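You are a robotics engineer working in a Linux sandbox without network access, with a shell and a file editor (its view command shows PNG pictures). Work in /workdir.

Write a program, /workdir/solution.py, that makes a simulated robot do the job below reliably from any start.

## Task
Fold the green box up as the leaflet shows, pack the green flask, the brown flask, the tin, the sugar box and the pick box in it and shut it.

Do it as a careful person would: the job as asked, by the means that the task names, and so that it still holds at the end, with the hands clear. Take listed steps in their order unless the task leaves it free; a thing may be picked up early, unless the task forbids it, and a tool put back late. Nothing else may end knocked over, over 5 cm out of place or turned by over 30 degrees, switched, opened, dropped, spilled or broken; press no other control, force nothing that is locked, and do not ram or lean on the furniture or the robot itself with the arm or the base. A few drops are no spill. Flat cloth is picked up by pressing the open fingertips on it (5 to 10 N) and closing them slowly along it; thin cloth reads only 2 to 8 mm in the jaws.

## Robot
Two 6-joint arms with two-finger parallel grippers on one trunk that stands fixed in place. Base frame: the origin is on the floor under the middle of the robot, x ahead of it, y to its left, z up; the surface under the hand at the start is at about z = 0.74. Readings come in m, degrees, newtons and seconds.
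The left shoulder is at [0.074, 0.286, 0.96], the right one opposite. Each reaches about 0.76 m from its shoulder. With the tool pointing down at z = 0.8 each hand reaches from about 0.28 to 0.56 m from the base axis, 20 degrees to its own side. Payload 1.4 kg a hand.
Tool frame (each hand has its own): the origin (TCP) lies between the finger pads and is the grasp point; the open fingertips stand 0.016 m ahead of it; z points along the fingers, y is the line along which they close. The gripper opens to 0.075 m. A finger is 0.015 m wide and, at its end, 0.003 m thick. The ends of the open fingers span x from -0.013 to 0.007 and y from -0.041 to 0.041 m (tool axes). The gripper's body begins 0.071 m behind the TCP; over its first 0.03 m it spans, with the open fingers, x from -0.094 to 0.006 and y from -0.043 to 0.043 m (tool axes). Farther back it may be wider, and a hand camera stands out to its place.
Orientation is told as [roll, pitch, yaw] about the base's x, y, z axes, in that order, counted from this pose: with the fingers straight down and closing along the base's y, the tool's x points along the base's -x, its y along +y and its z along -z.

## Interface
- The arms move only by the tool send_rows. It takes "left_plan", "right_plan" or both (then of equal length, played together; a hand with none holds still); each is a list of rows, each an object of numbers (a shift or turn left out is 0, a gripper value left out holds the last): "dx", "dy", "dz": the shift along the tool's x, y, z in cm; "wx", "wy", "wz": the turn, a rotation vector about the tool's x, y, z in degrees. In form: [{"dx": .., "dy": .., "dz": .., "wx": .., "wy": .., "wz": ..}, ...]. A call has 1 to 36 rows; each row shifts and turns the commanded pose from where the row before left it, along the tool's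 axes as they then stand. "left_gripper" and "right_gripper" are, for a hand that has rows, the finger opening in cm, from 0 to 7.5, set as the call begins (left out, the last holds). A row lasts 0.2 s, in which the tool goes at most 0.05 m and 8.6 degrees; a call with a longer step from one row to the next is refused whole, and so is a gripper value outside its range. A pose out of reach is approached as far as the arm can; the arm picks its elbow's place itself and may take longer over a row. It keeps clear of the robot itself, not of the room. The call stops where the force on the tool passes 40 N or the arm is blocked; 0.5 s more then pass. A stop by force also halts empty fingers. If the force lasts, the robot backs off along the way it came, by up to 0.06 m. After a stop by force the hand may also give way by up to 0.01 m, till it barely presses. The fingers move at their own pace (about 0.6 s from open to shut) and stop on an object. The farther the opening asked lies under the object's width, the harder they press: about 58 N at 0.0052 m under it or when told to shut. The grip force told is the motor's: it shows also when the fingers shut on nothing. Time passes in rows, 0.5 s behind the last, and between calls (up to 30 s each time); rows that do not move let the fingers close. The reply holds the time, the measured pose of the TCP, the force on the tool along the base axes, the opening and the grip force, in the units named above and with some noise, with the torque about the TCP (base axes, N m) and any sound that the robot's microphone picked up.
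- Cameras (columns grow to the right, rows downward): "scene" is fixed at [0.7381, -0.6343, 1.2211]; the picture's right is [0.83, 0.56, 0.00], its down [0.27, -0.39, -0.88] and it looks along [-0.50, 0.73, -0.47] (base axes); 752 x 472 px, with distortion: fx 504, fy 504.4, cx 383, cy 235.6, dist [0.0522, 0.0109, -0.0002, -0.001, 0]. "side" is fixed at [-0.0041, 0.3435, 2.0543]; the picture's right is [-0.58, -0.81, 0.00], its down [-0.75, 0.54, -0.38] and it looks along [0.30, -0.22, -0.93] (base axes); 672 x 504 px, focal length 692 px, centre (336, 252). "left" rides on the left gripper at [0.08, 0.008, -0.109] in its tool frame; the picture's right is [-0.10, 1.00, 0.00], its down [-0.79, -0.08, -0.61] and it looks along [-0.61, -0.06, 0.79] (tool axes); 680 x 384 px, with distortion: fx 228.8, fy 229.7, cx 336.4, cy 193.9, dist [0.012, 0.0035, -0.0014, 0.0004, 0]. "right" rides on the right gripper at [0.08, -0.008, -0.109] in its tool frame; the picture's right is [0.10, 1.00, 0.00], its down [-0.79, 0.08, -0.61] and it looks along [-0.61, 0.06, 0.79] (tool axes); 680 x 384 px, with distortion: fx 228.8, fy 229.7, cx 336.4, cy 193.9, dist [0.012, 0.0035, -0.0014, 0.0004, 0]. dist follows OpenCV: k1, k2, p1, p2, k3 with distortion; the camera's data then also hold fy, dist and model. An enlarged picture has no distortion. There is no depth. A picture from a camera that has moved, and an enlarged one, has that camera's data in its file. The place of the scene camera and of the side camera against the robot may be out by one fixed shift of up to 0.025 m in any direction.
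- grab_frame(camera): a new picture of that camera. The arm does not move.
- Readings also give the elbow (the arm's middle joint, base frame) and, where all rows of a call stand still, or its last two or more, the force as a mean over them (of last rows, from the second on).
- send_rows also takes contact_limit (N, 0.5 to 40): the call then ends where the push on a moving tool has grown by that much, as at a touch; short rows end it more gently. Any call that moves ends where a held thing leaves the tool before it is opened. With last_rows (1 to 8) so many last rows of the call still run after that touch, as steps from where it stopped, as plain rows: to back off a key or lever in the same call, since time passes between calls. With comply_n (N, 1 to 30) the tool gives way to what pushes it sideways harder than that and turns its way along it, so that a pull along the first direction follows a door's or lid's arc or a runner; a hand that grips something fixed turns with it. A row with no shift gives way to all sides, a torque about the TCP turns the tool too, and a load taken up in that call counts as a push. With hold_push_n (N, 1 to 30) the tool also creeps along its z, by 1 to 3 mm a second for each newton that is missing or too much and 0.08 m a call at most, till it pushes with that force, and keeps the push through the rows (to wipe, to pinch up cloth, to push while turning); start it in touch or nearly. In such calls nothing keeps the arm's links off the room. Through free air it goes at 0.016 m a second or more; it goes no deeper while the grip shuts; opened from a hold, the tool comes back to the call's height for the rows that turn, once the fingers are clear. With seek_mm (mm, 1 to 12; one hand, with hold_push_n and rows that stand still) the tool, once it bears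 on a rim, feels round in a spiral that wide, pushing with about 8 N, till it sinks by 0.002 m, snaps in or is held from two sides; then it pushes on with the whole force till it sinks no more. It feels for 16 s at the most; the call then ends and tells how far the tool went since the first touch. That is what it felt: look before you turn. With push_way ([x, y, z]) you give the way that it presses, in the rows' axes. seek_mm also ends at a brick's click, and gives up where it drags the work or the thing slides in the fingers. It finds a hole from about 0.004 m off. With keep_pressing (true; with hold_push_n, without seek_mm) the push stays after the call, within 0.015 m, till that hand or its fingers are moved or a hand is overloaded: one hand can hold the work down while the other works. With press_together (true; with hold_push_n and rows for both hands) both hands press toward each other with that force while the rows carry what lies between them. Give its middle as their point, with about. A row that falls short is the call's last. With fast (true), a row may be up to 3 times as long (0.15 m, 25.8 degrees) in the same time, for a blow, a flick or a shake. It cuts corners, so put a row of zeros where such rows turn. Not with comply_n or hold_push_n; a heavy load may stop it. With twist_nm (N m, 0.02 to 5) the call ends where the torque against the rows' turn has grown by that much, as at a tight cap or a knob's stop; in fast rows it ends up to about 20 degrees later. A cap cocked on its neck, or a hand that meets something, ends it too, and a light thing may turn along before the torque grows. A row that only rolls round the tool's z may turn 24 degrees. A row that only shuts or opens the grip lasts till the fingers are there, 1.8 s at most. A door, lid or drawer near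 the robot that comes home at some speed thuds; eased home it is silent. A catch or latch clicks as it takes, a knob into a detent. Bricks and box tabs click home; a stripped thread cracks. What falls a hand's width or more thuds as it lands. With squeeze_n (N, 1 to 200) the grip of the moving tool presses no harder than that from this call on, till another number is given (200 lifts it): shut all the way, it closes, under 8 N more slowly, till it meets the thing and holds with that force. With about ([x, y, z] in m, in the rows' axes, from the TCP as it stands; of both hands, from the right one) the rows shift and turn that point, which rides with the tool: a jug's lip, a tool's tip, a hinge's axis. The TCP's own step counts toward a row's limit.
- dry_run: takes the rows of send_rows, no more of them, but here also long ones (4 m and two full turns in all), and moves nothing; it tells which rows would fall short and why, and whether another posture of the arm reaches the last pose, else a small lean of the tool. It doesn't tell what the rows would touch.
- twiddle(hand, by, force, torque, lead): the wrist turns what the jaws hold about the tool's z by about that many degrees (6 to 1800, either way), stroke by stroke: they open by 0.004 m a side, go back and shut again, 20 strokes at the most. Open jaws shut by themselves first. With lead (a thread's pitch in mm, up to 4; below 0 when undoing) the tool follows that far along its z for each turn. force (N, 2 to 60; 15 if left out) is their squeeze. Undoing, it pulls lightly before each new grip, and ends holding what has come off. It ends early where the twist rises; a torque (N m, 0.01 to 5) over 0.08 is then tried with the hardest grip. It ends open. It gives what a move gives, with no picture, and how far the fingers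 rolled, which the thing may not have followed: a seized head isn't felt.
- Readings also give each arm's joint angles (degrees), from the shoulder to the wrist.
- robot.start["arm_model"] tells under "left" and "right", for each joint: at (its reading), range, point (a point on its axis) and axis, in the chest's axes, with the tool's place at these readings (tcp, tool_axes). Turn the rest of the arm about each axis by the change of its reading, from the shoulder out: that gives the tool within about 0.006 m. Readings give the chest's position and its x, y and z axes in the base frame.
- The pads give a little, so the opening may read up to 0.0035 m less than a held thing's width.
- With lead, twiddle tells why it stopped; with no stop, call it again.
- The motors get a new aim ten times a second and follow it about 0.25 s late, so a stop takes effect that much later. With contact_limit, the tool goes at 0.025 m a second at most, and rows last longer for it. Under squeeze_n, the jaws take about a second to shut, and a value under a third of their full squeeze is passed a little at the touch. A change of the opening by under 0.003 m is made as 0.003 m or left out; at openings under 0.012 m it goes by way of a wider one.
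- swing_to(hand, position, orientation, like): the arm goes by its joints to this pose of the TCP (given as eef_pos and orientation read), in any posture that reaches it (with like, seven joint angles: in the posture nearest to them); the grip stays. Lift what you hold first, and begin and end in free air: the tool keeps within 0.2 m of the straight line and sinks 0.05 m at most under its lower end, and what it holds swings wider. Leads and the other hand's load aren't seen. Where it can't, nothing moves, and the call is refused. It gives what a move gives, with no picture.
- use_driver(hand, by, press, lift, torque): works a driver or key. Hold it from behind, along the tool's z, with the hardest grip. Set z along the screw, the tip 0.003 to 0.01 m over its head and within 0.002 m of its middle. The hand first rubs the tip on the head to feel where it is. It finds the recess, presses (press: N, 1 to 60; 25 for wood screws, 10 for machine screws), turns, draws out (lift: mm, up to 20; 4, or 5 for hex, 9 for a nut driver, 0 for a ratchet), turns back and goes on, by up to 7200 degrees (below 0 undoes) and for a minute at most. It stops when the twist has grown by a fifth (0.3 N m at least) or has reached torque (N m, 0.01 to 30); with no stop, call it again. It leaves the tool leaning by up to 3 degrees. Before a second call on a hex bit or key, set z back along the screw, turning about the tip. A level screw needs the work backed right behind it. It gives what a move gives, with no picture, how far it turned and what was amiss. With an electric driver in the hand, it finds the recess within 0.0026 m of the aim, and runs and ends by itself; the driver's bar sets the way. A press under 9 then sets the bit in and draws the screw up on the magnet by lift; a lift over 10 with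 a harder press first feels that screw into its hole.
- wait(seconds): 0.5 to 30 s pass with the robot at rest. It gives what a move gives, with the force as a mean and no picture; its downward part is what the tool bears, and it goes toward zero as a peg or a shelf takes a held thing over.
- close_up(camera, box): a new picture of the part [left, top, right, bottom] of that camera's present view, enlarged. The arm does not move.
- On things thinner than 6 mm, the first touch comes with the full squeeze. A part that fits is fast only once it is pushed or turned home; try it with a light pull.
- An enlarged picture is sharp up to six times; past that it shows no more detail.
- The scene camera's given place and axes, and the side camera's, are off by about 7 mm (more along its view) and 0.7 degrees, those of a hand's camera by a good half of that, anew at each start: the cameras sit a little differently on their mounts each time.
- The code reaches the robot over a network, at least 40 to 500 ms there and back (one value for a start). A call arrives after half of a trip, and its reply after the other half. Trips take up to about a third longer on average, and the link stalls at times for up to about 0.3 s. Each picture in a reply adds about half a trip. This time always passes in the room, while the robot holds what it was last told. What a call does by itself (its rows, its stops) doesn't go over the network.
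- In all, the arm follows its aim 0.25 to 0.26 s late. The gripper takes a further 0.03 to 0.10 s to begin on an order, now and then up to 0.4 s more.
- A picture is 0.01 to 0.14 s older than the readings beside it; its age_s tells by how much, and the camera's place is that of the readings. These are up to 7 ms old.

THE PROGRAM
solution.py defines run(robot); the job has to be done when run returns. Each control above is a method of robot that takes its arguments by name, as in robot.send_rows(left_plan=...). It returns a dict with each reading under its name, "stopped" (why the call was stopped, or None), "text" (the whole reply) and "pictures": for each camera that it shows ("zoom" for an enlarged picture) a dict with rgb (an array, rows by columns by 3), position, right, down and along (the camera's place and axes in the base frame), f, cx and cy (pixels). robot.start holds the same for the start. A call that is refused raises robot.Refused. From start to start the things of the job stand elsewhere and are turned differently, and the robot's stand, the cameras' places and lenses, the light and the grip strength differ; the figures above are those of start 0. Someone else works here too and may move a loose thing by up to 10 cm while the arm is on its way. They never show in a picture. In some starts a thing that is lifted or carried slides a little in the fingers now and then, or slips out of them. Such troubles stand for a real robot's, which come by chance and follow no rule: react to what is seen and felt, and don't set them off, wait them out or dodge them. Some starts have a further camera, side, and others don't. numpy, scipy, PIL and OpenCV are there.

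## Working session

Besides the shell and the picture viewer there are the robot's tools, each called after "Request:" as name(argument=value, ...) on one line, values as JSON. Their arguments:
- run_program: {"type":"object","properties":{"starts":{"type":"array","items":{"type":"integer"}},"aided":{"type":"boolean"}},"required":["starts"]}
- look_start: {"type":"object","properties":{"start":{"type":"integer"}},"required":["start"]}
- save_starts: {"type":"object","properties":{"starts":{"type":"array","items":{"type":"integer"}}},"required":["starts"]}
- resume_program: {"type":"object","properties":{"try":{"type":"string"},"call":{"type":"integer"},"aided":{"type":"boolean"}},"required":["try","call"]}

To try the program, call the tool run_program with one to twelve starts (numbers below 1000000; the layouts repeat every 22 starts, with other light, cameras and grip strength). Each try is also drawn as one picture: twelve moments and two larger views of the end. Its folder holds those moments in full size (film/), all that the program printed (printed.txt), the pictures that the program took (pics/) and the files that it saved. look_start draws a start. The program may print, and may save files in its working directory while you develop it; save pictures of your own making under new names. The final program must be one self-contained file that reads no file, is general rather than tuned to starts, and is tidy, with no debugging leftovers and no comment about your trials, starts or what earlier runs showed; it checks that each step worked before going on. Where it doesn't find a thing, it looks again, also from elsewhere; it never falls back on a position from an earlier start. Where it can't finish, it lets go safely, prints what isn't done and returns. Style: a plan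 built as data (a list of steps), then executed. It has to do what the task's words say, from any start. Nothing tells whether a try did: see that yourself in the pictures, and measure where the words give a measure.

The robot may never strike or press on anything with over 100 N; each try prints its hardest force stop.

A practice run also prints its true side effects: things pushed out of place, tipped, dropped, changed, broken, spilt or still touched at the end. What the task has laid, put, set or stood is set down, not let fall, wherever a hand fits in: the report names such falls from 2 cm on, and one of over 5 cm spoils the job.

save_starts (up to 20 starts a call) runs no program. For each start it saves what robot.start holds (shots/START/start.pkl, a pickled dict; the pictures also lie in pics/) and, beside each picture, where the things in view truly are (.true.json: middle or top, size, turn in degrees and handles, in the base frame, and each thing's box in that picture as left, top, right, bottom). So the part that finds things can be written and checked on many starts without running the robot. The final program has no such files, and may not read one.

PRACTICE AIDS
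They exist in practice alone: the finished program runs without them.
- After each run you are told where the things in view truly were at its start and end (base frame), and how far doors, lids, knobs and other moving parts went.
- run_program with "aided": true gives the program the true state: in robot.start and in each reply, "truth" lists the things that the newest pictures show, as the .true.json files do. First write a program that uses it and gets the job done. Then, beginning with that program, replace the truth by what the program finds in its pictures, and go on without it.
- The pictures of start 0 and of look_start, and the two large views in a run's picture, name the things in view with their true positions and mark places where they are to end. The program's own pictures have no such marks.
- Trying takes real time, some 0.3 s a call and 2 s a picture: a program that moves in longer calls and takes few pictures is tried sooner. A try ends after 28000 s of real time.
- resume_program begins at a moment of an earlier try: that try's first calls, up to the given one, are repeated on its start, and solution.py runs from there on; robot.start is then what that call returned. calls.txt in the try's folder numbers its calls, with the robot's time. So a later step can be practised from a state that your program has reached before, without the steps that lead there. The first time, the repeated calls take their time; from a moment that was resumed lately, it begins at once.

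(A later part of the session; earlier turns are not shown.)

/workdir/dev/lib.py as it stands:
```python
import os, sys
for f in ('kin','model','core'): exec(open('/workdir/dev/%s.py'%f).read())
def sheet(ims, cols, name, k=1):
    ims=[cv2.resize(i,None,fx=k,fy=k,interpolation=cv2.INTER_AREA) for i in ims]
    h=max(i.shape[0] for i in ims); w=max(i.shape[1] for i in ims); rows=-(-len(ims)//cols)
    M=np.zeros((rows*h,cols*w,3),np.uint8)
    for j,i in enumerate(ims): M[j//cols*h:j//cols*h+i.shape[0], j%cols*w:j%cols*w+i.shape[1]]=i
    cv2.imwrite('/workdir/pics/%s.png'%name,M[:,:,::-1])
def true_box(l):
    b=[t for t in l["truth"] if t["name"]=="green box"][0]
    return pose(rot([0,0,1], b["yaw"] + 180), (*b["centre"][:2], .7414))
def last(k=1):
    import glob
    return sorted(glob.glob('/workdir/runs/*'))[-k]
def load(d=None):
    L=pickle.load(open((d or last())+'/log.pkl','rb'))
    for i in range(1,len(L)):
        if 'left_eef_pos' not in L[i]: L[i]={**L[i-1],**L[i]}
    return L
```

View /workdir/pics/v.png

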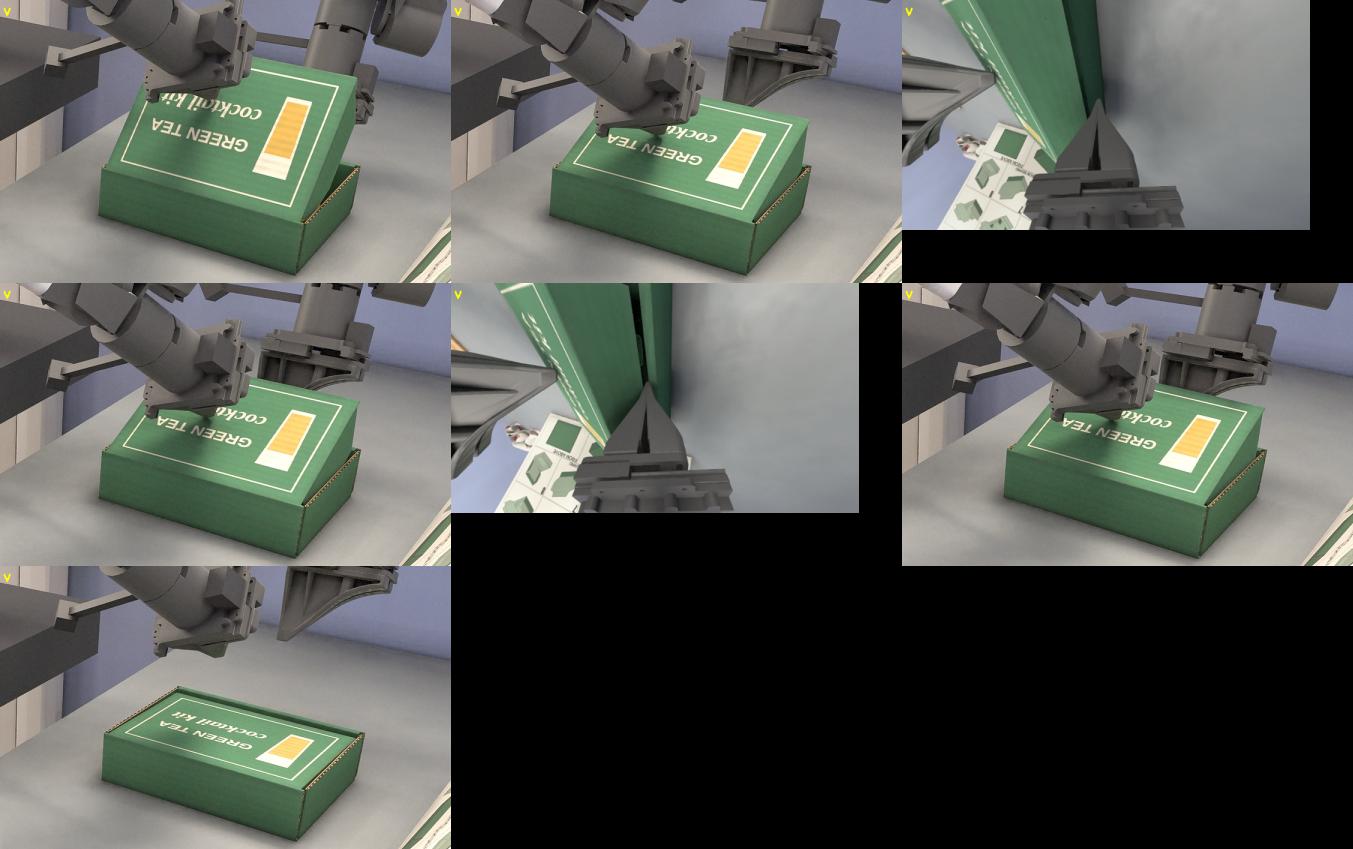

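```bash
cd /workdir
for r in 035 036 053; do echo "== $r"; sed -n '/^@guarded/,$p' runs/${r}_start0/solution.py | tail -22 | cut -c1-330; cut -c1-190 runs/${r}_start0/printed.txt | tail -24; done; sed -n '/def roll_in/,/def true_name/p' runs/036_start0/solution.py | cut -c1-260
```

```text
== 035
@guarded
def run(g):
    g.restore("033_start0/ck_inner.pkl"); g.angles["top"] = 72
    g.quiet = ("hover", "press")
    N = ["front", "top", "inner"]
    g.pinch("left", "front", -.025, (180, 0, 0), length=.058, push=2, squeeze=11, slide=.032); g.picture("side"); g.peek(); g.show("left", "pinched", N)
    g.mark("front0"); assert g.angles["front"] > 5
    g.sweep("left", "front", -.02, (180, 0, 0), (45, 70, 92), length=.056, height=.03, only=N + ["far", "far front ear"], stay=True, clear=.015)
    g.mark("front"); g.zoom((0, .08, .03), .2)
    g.roll_in("left"); g.zoom((0, .08, .03), .2)
    g.go(grips={"left": 0}, squeeze_n=25); g.show("left", "squeezed", N); g.mark("squeezed")
    g.go([Way(None), Way(shifted(g.goal("left"), .08 * UP))], grips={"left": .03}, squeeze_n=200); g.show("left", "open"); g.park("left"); g.picture("side"); g.show("left"); g.zoom((0, .08, .03), .2); g.picture("left", "v")
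FAILED Trouble('stopped in row 14 (left hand): the force on the tool passed its limit at 44 N (the readings are from after the stop); the commanded pose is now the measured one') [('run', 56
== 036
@guarded
def run(g):
    g.restore("034_start0/ck_front.pkl")
    N = ["front", "top", "inner"]
    g.zoom((0, .08, .03), .2)
    g.roll_in("left"); g.zoom((0, .08, .03), .2)
    g.go(grips={"left": 0}, squeeze_n=25); g.show("left", "squeezed", N); g.mark("squeezed")
    g.go([Way(None), Way(shifted(g.goal("left"), .08 * UP))], grips={"left": .03}, squeeze_n=200); g.show("left", "open"); g.park("left"); g.picture("side"); g.show("left"); g.mark("tray"); g.zoom((0, .08, .03), .2); g.picture("left", "v")
rolled tip -23 84 43 err -3 1 -1 F 1.2 -2.5 0.8 w75 box 0 0 0 t0 | front=87, inner=2, top=63
over tip -23 80 49 err -3 -3 5 F 0.7 -2.4 -0.3 w38 box 0 0 0 t2 | front=90, inner=2, top=60
down tip -23 85 57 err -3 2 25 F 1.4 1.5 -15.2 w38 box 0 0 0 t0 | front=92, inner=22, top=63
w28 tip -23 84 45 err -3 1 17 F 0.9 1.0 -11.4 w30 box 0 0 0 t0 | front=91, inner=25, top=86
w18 tip -23 86 41 err -3 3 19 F 1.0 0.8 -13.6 w17 box 0 0 0 t0 | front=90, inner=44, top=99
w11 tip -23 85 41 err -3 2 21 F 1.0 0.9 -14.1 w13 box 0 0 0 t0 | front=90, inner=60, top=98
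squeezed tip -23 85 41 err -3 2 21 F 1.0 0.9 -14.1 w13 box 0 0 0 t0 | front=90, inner=60, top=98
ck squeezed 152
open tip -15 80 99 err 5 2 -1 F -0.7 -0.3 0.6 w30 box 0 2 0 t0 | far front ear=81, front=52, inner=31, near=83, near front ear=82, top=73
 tip -98 101 178 err 2 3 -0 F -0.2 -0.4 0.2 w30 box 0 2 0 t0 | inner=31, near back ear=80, near front ear=82, top=73
ck tray 155
== 053
@guarded
def run(g):
    g.restore("036_start0/ck_squeezed.pkl"); h = "left"
    N = ["front", "top", "inner", "far", "far front ear", "near", "near front ear"]
    R = g.B[:3, :3] @ attitude(180); u = g.B[:3, 0]
    def at(w, z, down=0, roll=0): return Way(tip_pose(rot(u, -roll) @ R, apply(g.B, (-.02, .0832, z)), w / 2), -UP * down, .04, at=(0, -w / 2, TIP[2]))
    g.go(at(.027, .03, 3), grips={h: .027}, squeeze_n=200); g.show(h, "27", N)
    g.go(at(.027, .003, 4)); g.show(h, "deep", N)
    g.go(at(.02, .003, 0), grips={h: .02}); g.show(h, "20", N)
    g.go(at(.009, .003), grips={h: 0}, squeeze_n=15); g.go(Way(None, rest=2)); g.show(h, "sq15", N); g.mark("sq15")
    g.go(at(.009, .003, roll=8)); g.show(h, "roll8", N)
    g.go(Way(None, rest=3), grips={h: 0}, squeeze_n=30); g.show(h, "sq30", N)
    g.go(at(.009, .003)); g.show(h, "roll0", N); print(g.r["text"][-300:]); g.mark("sq30"); g.zoom((0, .05, .03), .2)
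    g.go([Way(None), Way(shifted(g.goal("left"), .08 * UP))], grips={"left": .03}, squeeze_n=200); g.show("left", "open"); g.park("left"); g.park("right"); g.picture("side"); g.show("left"); g.mark("tray"); g.zoom((0, .0, .03), .3); g.picture("left", "v")
27 tip -21 58 29 err -1 2 -1 F 0.1 -0.1 -3.1 w27 box 0 1 0 t0 | far=90, front=88, inner=50, near=90, top=97
deep tip -20 57 3 err -0 1 0 F 0.0 -0.2 -3.2 w27 box 0 1 0 t0 | far=90, front=89, inner=64, near=90, top=96
20 tip -19 67 3 err 1 4 0 F 0.1 -0.5 -1.2 w20 box 2 -0 -1 t0 | far=88, front=89, inner=104, near=88, top=71
sq15 tip -21 79 3 err -1 0 0 F 0.1 -0.1 -1.3 w13 box 2 -0 -1 t0 | far=88, front=90, inner=105, near=88, top=70
ck sq15 158
roll8 tip -21 73 5 err -1 -1 0 F 0.3 -0.0 0.5 w14 box 2 -0 -1 t0 | far=88, front=90, inner=105, near=88, top=70
sq30 tip -21 78 4 err -1 -1 0 F 0.2 -0.1 -0.2 w13 box 2 -0 -1 t0 | far=88, front=90, inner=106, near=88, top=70
roll0 tip -19 75 4 err 1 1 1 F -0.1 -0.1 -0.2 w9 box 2 -0 -1 t0 | far=88, front=90, inner=109, near=88, top=71
ipper_force: 44.6
right_joint angles: [45.3, 57.7, 0.0, 72.1, 32.8, 83.1, 43.4]
right_elbow: [0.2311, -0.127, 1.101]
left joints allow a turn about the tool's z of: [90.0, -150.0]
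chest position: [-0.0003, -0.0001, 0.9601]
chest axes: [[1.0, 0.0, 0.0002], [0.0, 1.0, 0.0001], [-0.0002, -0.0001, 1.0]]
ck sq30 161
open tip -15 81 82 err 5 2 -1 F -0.5 -0.3 0.3 w30 box 2 -0 -1 t0 | far front ear=90, front=90, inner=98, near=89, near front ear=90, top=81 heard: click, click
 tip -101 97 179 err -1 -1 0 F -0.0 -0.2 0.1 w30 box 1 -0 -1 t0 | far=89, far front ear=90, front=90, inner=98, near=89, near back ear=80, near front ear=90, top=81
ck tray 166
    def roll_in(self, h, along=-.02):
        """Holds the upright front wall with one finger and rolls the inner wall down with the other."""
        R = self.B[:3, :3] @ attitude(180); u, v = self.B[:3, 0], self.B[:3, 1]; N = ["front", "top", "inner"]
        def at(roll, w, z, push=0, down=0): return Way(tip_pose(rot(u, -roll) @ R, apply(self.B, (along, .0832, z)), w / 2), -v * push - UP * down, .04, at=(0, w / 2, TIP[2]))
        self.go(**{h: at(45, .075, .044, 3)}); self.show(h, "rolled", N)
        for w in (.062, .05, .038): self.go(**{h: at(45, w, .044, 3)}, grips={h: w})
        self.show(h, "over", N)
        self.go(**{h: [at(20, .038, .044, 2, 2), at(0, .038, .042, 1, 4), at(0, .038, .032, 0, 4)]}); self.show(h, "down", N)
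        for w, z in ((.028, .028), (.018, .022), (.011, .02)): self.go(**{h: at(0, w, z, 0, 3)}, grips={h: w}); self.show(h, "w%d" % (w * 1000), N)
def true_name(n): return n[10:].replace("left", "far").replace("right", "near").replace("lid wing", "wing").replace("lid flap", "flap").replace(" side", "").replace("wall top", "top").replace(" wall", "")
```

```bash
cd /workdir && for r in 029 030 031 032 033 034; do echo "== $r"; sed -n '/^@guarded/,$p;/^def run(robot)/,$p' runs/${r}_start0/solution.py | grep -v "traceback\|g = Rig\|try: f\|except Exc\|return run" | tail -12 | cut -c1-240 | head -9; cut -c1-170 runs/${r}_start0/printed.txt | tail -14; done 2>&1 | tail -75
```

```text
sweep 45 tip -29 99 39 err -9 -24 -2 F 0.4 -0.6 -0.5 w75 box 0 0 0 t0 | far front ear=80, front=-0, inner=-0, top=0
sweep 70 tip -26 84 54 err -6 -19 -1 F 0.3 -0.0 -0.8 w75 box 0 0 0 t0 | far front ear=80, front=-0, inner=-0, top=0
sweep 92 tip -26 62 44 err -6 -20 -2 F -0.0 0.1 0.4 w75 box 0 0 0 t0 | far front ear=80, front=-0, top=0
ck front 141
== 032
@guarded
def run(g):
    g.restore("020_start0/ck_flat.pkl"); g.park("right"); g.quiet = ("hover", "press")
    for name, along, az, kw in (("far wing", -.21, 270, {}), ("inner", -.025, 180, dict(length=.0502)), ("flap", 0, 180, {}), ("near wing", -.215, 90, {}), ("far", -.02, 270, {}), ("near", -.02, 270, {})):
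        g.picture("side"); g.peek()
        try: g.pinch("left", name, along, (az, 0, 0), **kw)
        except Trouble as e: print(e)
    g.park("left"); g.picture("side"); g.show("left")
close 13 tip 109 -209 -4 err -1 1 -5 F -0.3 0.2 -24.1 w52 box 1 -0 0 t0 | far wing=1
roll 0 tip 84 -208 -11 err -13 2 -12 F -1.6 1.1 -22.1 w31 box 0 1 0 t0 | far wing=14
off tip 131 -213 42 err 10 -3 1 F -2.0 1.1 3.4 w75 box -9 4 -1 t0 | far wing=14
close 15 tip -23 154 -2 err 2 2 -2 F 0.0 -0.0 -23.9 w58 box 0 3 0 t0 | inner=-0
roll 12 tip -24 137 -1 err 1 -0 -3 F 0.5 -2.0 -24.5 w52 box 0 3 0 t0 | inner=20
off tip -23 171 42 err 2 7 1 F -0.1 -1.1 0.3 w75 box -2 -6 1 t0 | inner=4
close 17 tip -1 -295 -3 err -1 0 -3 F 1.2 -0.8 -24.5 w52 box -0 -3 0 t0 | flap=0
roll 0 tip -1 -275 -8 err -1 8 -10 F -0.6 -0.2 -22.8 w25 box -0 -4 0 t0 | flap=17
off tip 2 -314 41 err 2 -7 -0 F -0.2 1.4 2.5 w75 box -1 1 -1 t0 | flap=17
close 6 tip -116 -214 -0 err -6 1 -1 F 1.4 0.6 -26.8 w51 box -2 0 0 t0 | near wing=0
left hand out of reach, approached as far as the arm can: row 2 (row 2: the arm would meet the robot's body; short by 0.004 m and 1.0 degrees)
stopped in row 2 (left hand): the arm was blocked (hand on something outside); the commanded pose is now the measured one
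left hand out of reach, approached as far as the arm can: row 5 (row 5: the arm would meet the robot's body; short by 0.019 m and 5.0 degrees)
FAILED Trouble("left hand out of reach, approached as far as the arm can: row 1 (row 1: the arm would meet the robot's body; short by 0.008 m and 2.0 degrees)") [('run', 
== 033
def run(g):
    g.restore("029_start0/ck_ears.pkl")
    g.quiet = ("hover", "slid", "press")
    N = ["front", "top", "inner"]
    g.pinch("left", "top", -.025, (180, 0, 0), length=.0572, push=2, squeeze=10.5); g.picture("side"); g.peek(); g.show("left", "pinched", N)
    g.angles["inner"] += g.angles["top"]; g.angles["top"] = 0; assert g.angles["inner"] > 6
    g.sweep("left", "inner", -.025, (180, 0, 0), (60, 100, 140), length=.0502, height=.03, only=N); g.park("left"); g.picture("side"); g.peek(); g.show("left", "swept", N)
    g.mark("inner"); g.zoom((0, .1, .02), .25)
    g.pinch("left", "front", -.025, (180, 0, 0), length=.0612, push=2, squeeze=10.5); g.picture("side"); g.peek(); g.show("left", "pinched", N)
pinched tip -24 164 43 err 1 3 1 F -0.3 -0.9 0.7 w75 box 0 0 0 t0 | front=-0, inner=-0, top=8
sweep 60 tip -28 174 43 err -3 6 6 F 0.7 -5.0 -1.1 w75 box 0 0 0 t0 | front=8, inner=11, top=25
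sweep 100 tip -26 145 48 err -1 9 11 F 0.5 -4.3 -4.4 w75 box 0 0 0 t0 | front=3, inner=14, top=64
sweep 140 tip -26 115 31 err -1 1 6 F 0.1 -3.1 -5.6 w75 box 0 0 0 t0 | front=-0, inner=13, top=112
dwelt tip -26 110 27 err -1 -4 2 F -0.2 -2.5 -3.6 w75 box 0 0 0 t0 | front=-0, inner=10, top=125
free tip -22 120 81 err 3 -1 3 F -0.4 0.2 -0.8 w75 box 0 0 0 t0 | front=1, inner=3, top=72
swept tip -98 97 180 err 2 -1 2 F -0.4 0.1 -1.3 w75 box 0 0 0 t0 | inner=3
ck inner 127
close 12 tip -19 131 -0 err 6 37 -1 F 1.6 -5.3 -24.5 w68 box 4 -7 -1 t0 | front=-0
roll 9 tip -14 96 5 err 11 19 4 F 0.2 -7.6 -22.5 w62 box 4 -7 -1 t0 | front=-0
off tip -25 112 43 err 0 2 2 F -0.2 -0.6 -0.0 w75 box 4 -7 -1 t0 | front=0
pinched tip -30 119 43 err 0 2 2 F -0.2 -0.6 -0.0 w75 box 0 0 0 t0 | front=0, inner=3, top=47
ck front0 136
FAILED AssertionError() [('run', 567)]
== 034
@guarded
def run(g):
    g.restore("033_start0/ck_inner.pkl"); g.angles["top"] = 72
    g.quiet = ("hover", "press")
    N = ["front", "top", "inner"]
    g.pinch("left", "front", -.025, (180, 0, 0), length=.058, push=2, squeeze=11, slide=.032); g.picture("side"); g.peek(); g.show("left", "pinched", N)
    g.mark("front0"); assert g.angles["front"] > 5
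    g.sweep("left", "front", -.02, (180, 0, 0), (45, 70, 92), length=.056, height=.03, only=N + ["far", "far front ear"], stay=True, clear=.015)
    g.mark("front"); g.zoom((0, .08, .03), .2)
close 7 tip -23 90 -2 err 2 -3 -2 F 0.2 -1.1 -24.6 w64 box 0 0 0 t0 | front=1
roll 17 tip -22 76 -4 err 3 -1 -5 F 0.1 -3.3 -22.6 w50 box 0 0 0 t0 | front=44
off tip -24 110 43 err 1 2 1 F -0.2 -0.6 -0.8 w75 box 0 0 0 t0 | front=19
pinched tip -24 110 43 err 1 2 1 F -0.2 -0.6 -0.8 w75 box 0 0 0 t0 | front=19, inner=3, top=73
ck front0 134
sweep 45 tip -23 122 29 err -3 -1 2 F 0.4 -4.4 -0.3 w75 box 0 0 0 t1 | far front ear=79, front=37, inner=3, top=73
sweep 70 tip -23 109 46 err -3 7 6 F 0.8 -4.7 -1.4 w75 box 0 0 0 t3 | far front ear=80, front=54, inner=3, top=73
sweep 92 tip -23 85 50 err -3 3 6 F 0.5 -3.6 -3.6 w75 box 0 0 0 t2 | far front ear=99, front=85, inner=3, top=65
ck front 140
rolled tip -23 84 44 err -3 1 -0 F 1.2 -2.5 0.8 w75 box 0 0 0 t0 | front=87, inner=2, top=63
over tip -24 80 49 err -4 -3 5 F 0.9 -2.2 0.1 w38 box 0 0 0 t2 | front=91, inner=2, top=60
down tip -22 86 57 err -2 3 25 F 1.4 1.6 -15.6 w38 box 0 0 0 t0 | front=92, inner=21, top=64
w28 tip -23 83 46 err -3 0 18 F 0.9 1.1 -11.9 w30 box 0 0 0 t0 | front=91, inner=24, top=86
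FAILED Trouble('stopped in row 1 (left hand): the held thing left the tool; the commanded pose is now the measured one') [('run', 567), ('roll_in', 518), ('go', 374)]
```

```bash
cd /workdir && cat > dev/t1.py <<'EOF'
exec(open('/workdir/dev/lib.py').read())
ims=[]
for r,tag in (('048','' ),('053','v'),('056',''),('057','held brown'),('057','held sugar'),('057','hover green')):
    L=load('runs/%s_start0'%r); P=[l['pictures'][c] for l in L if l['tag'].startswith(tag) for c in l['pictures'] if c in ('left',)]
    if P: ims.append(P[-1]['rgb'])
sheet(ims,2,'v',1)
EOF
python3 dev/t1.py
```

```text
(no output)
```

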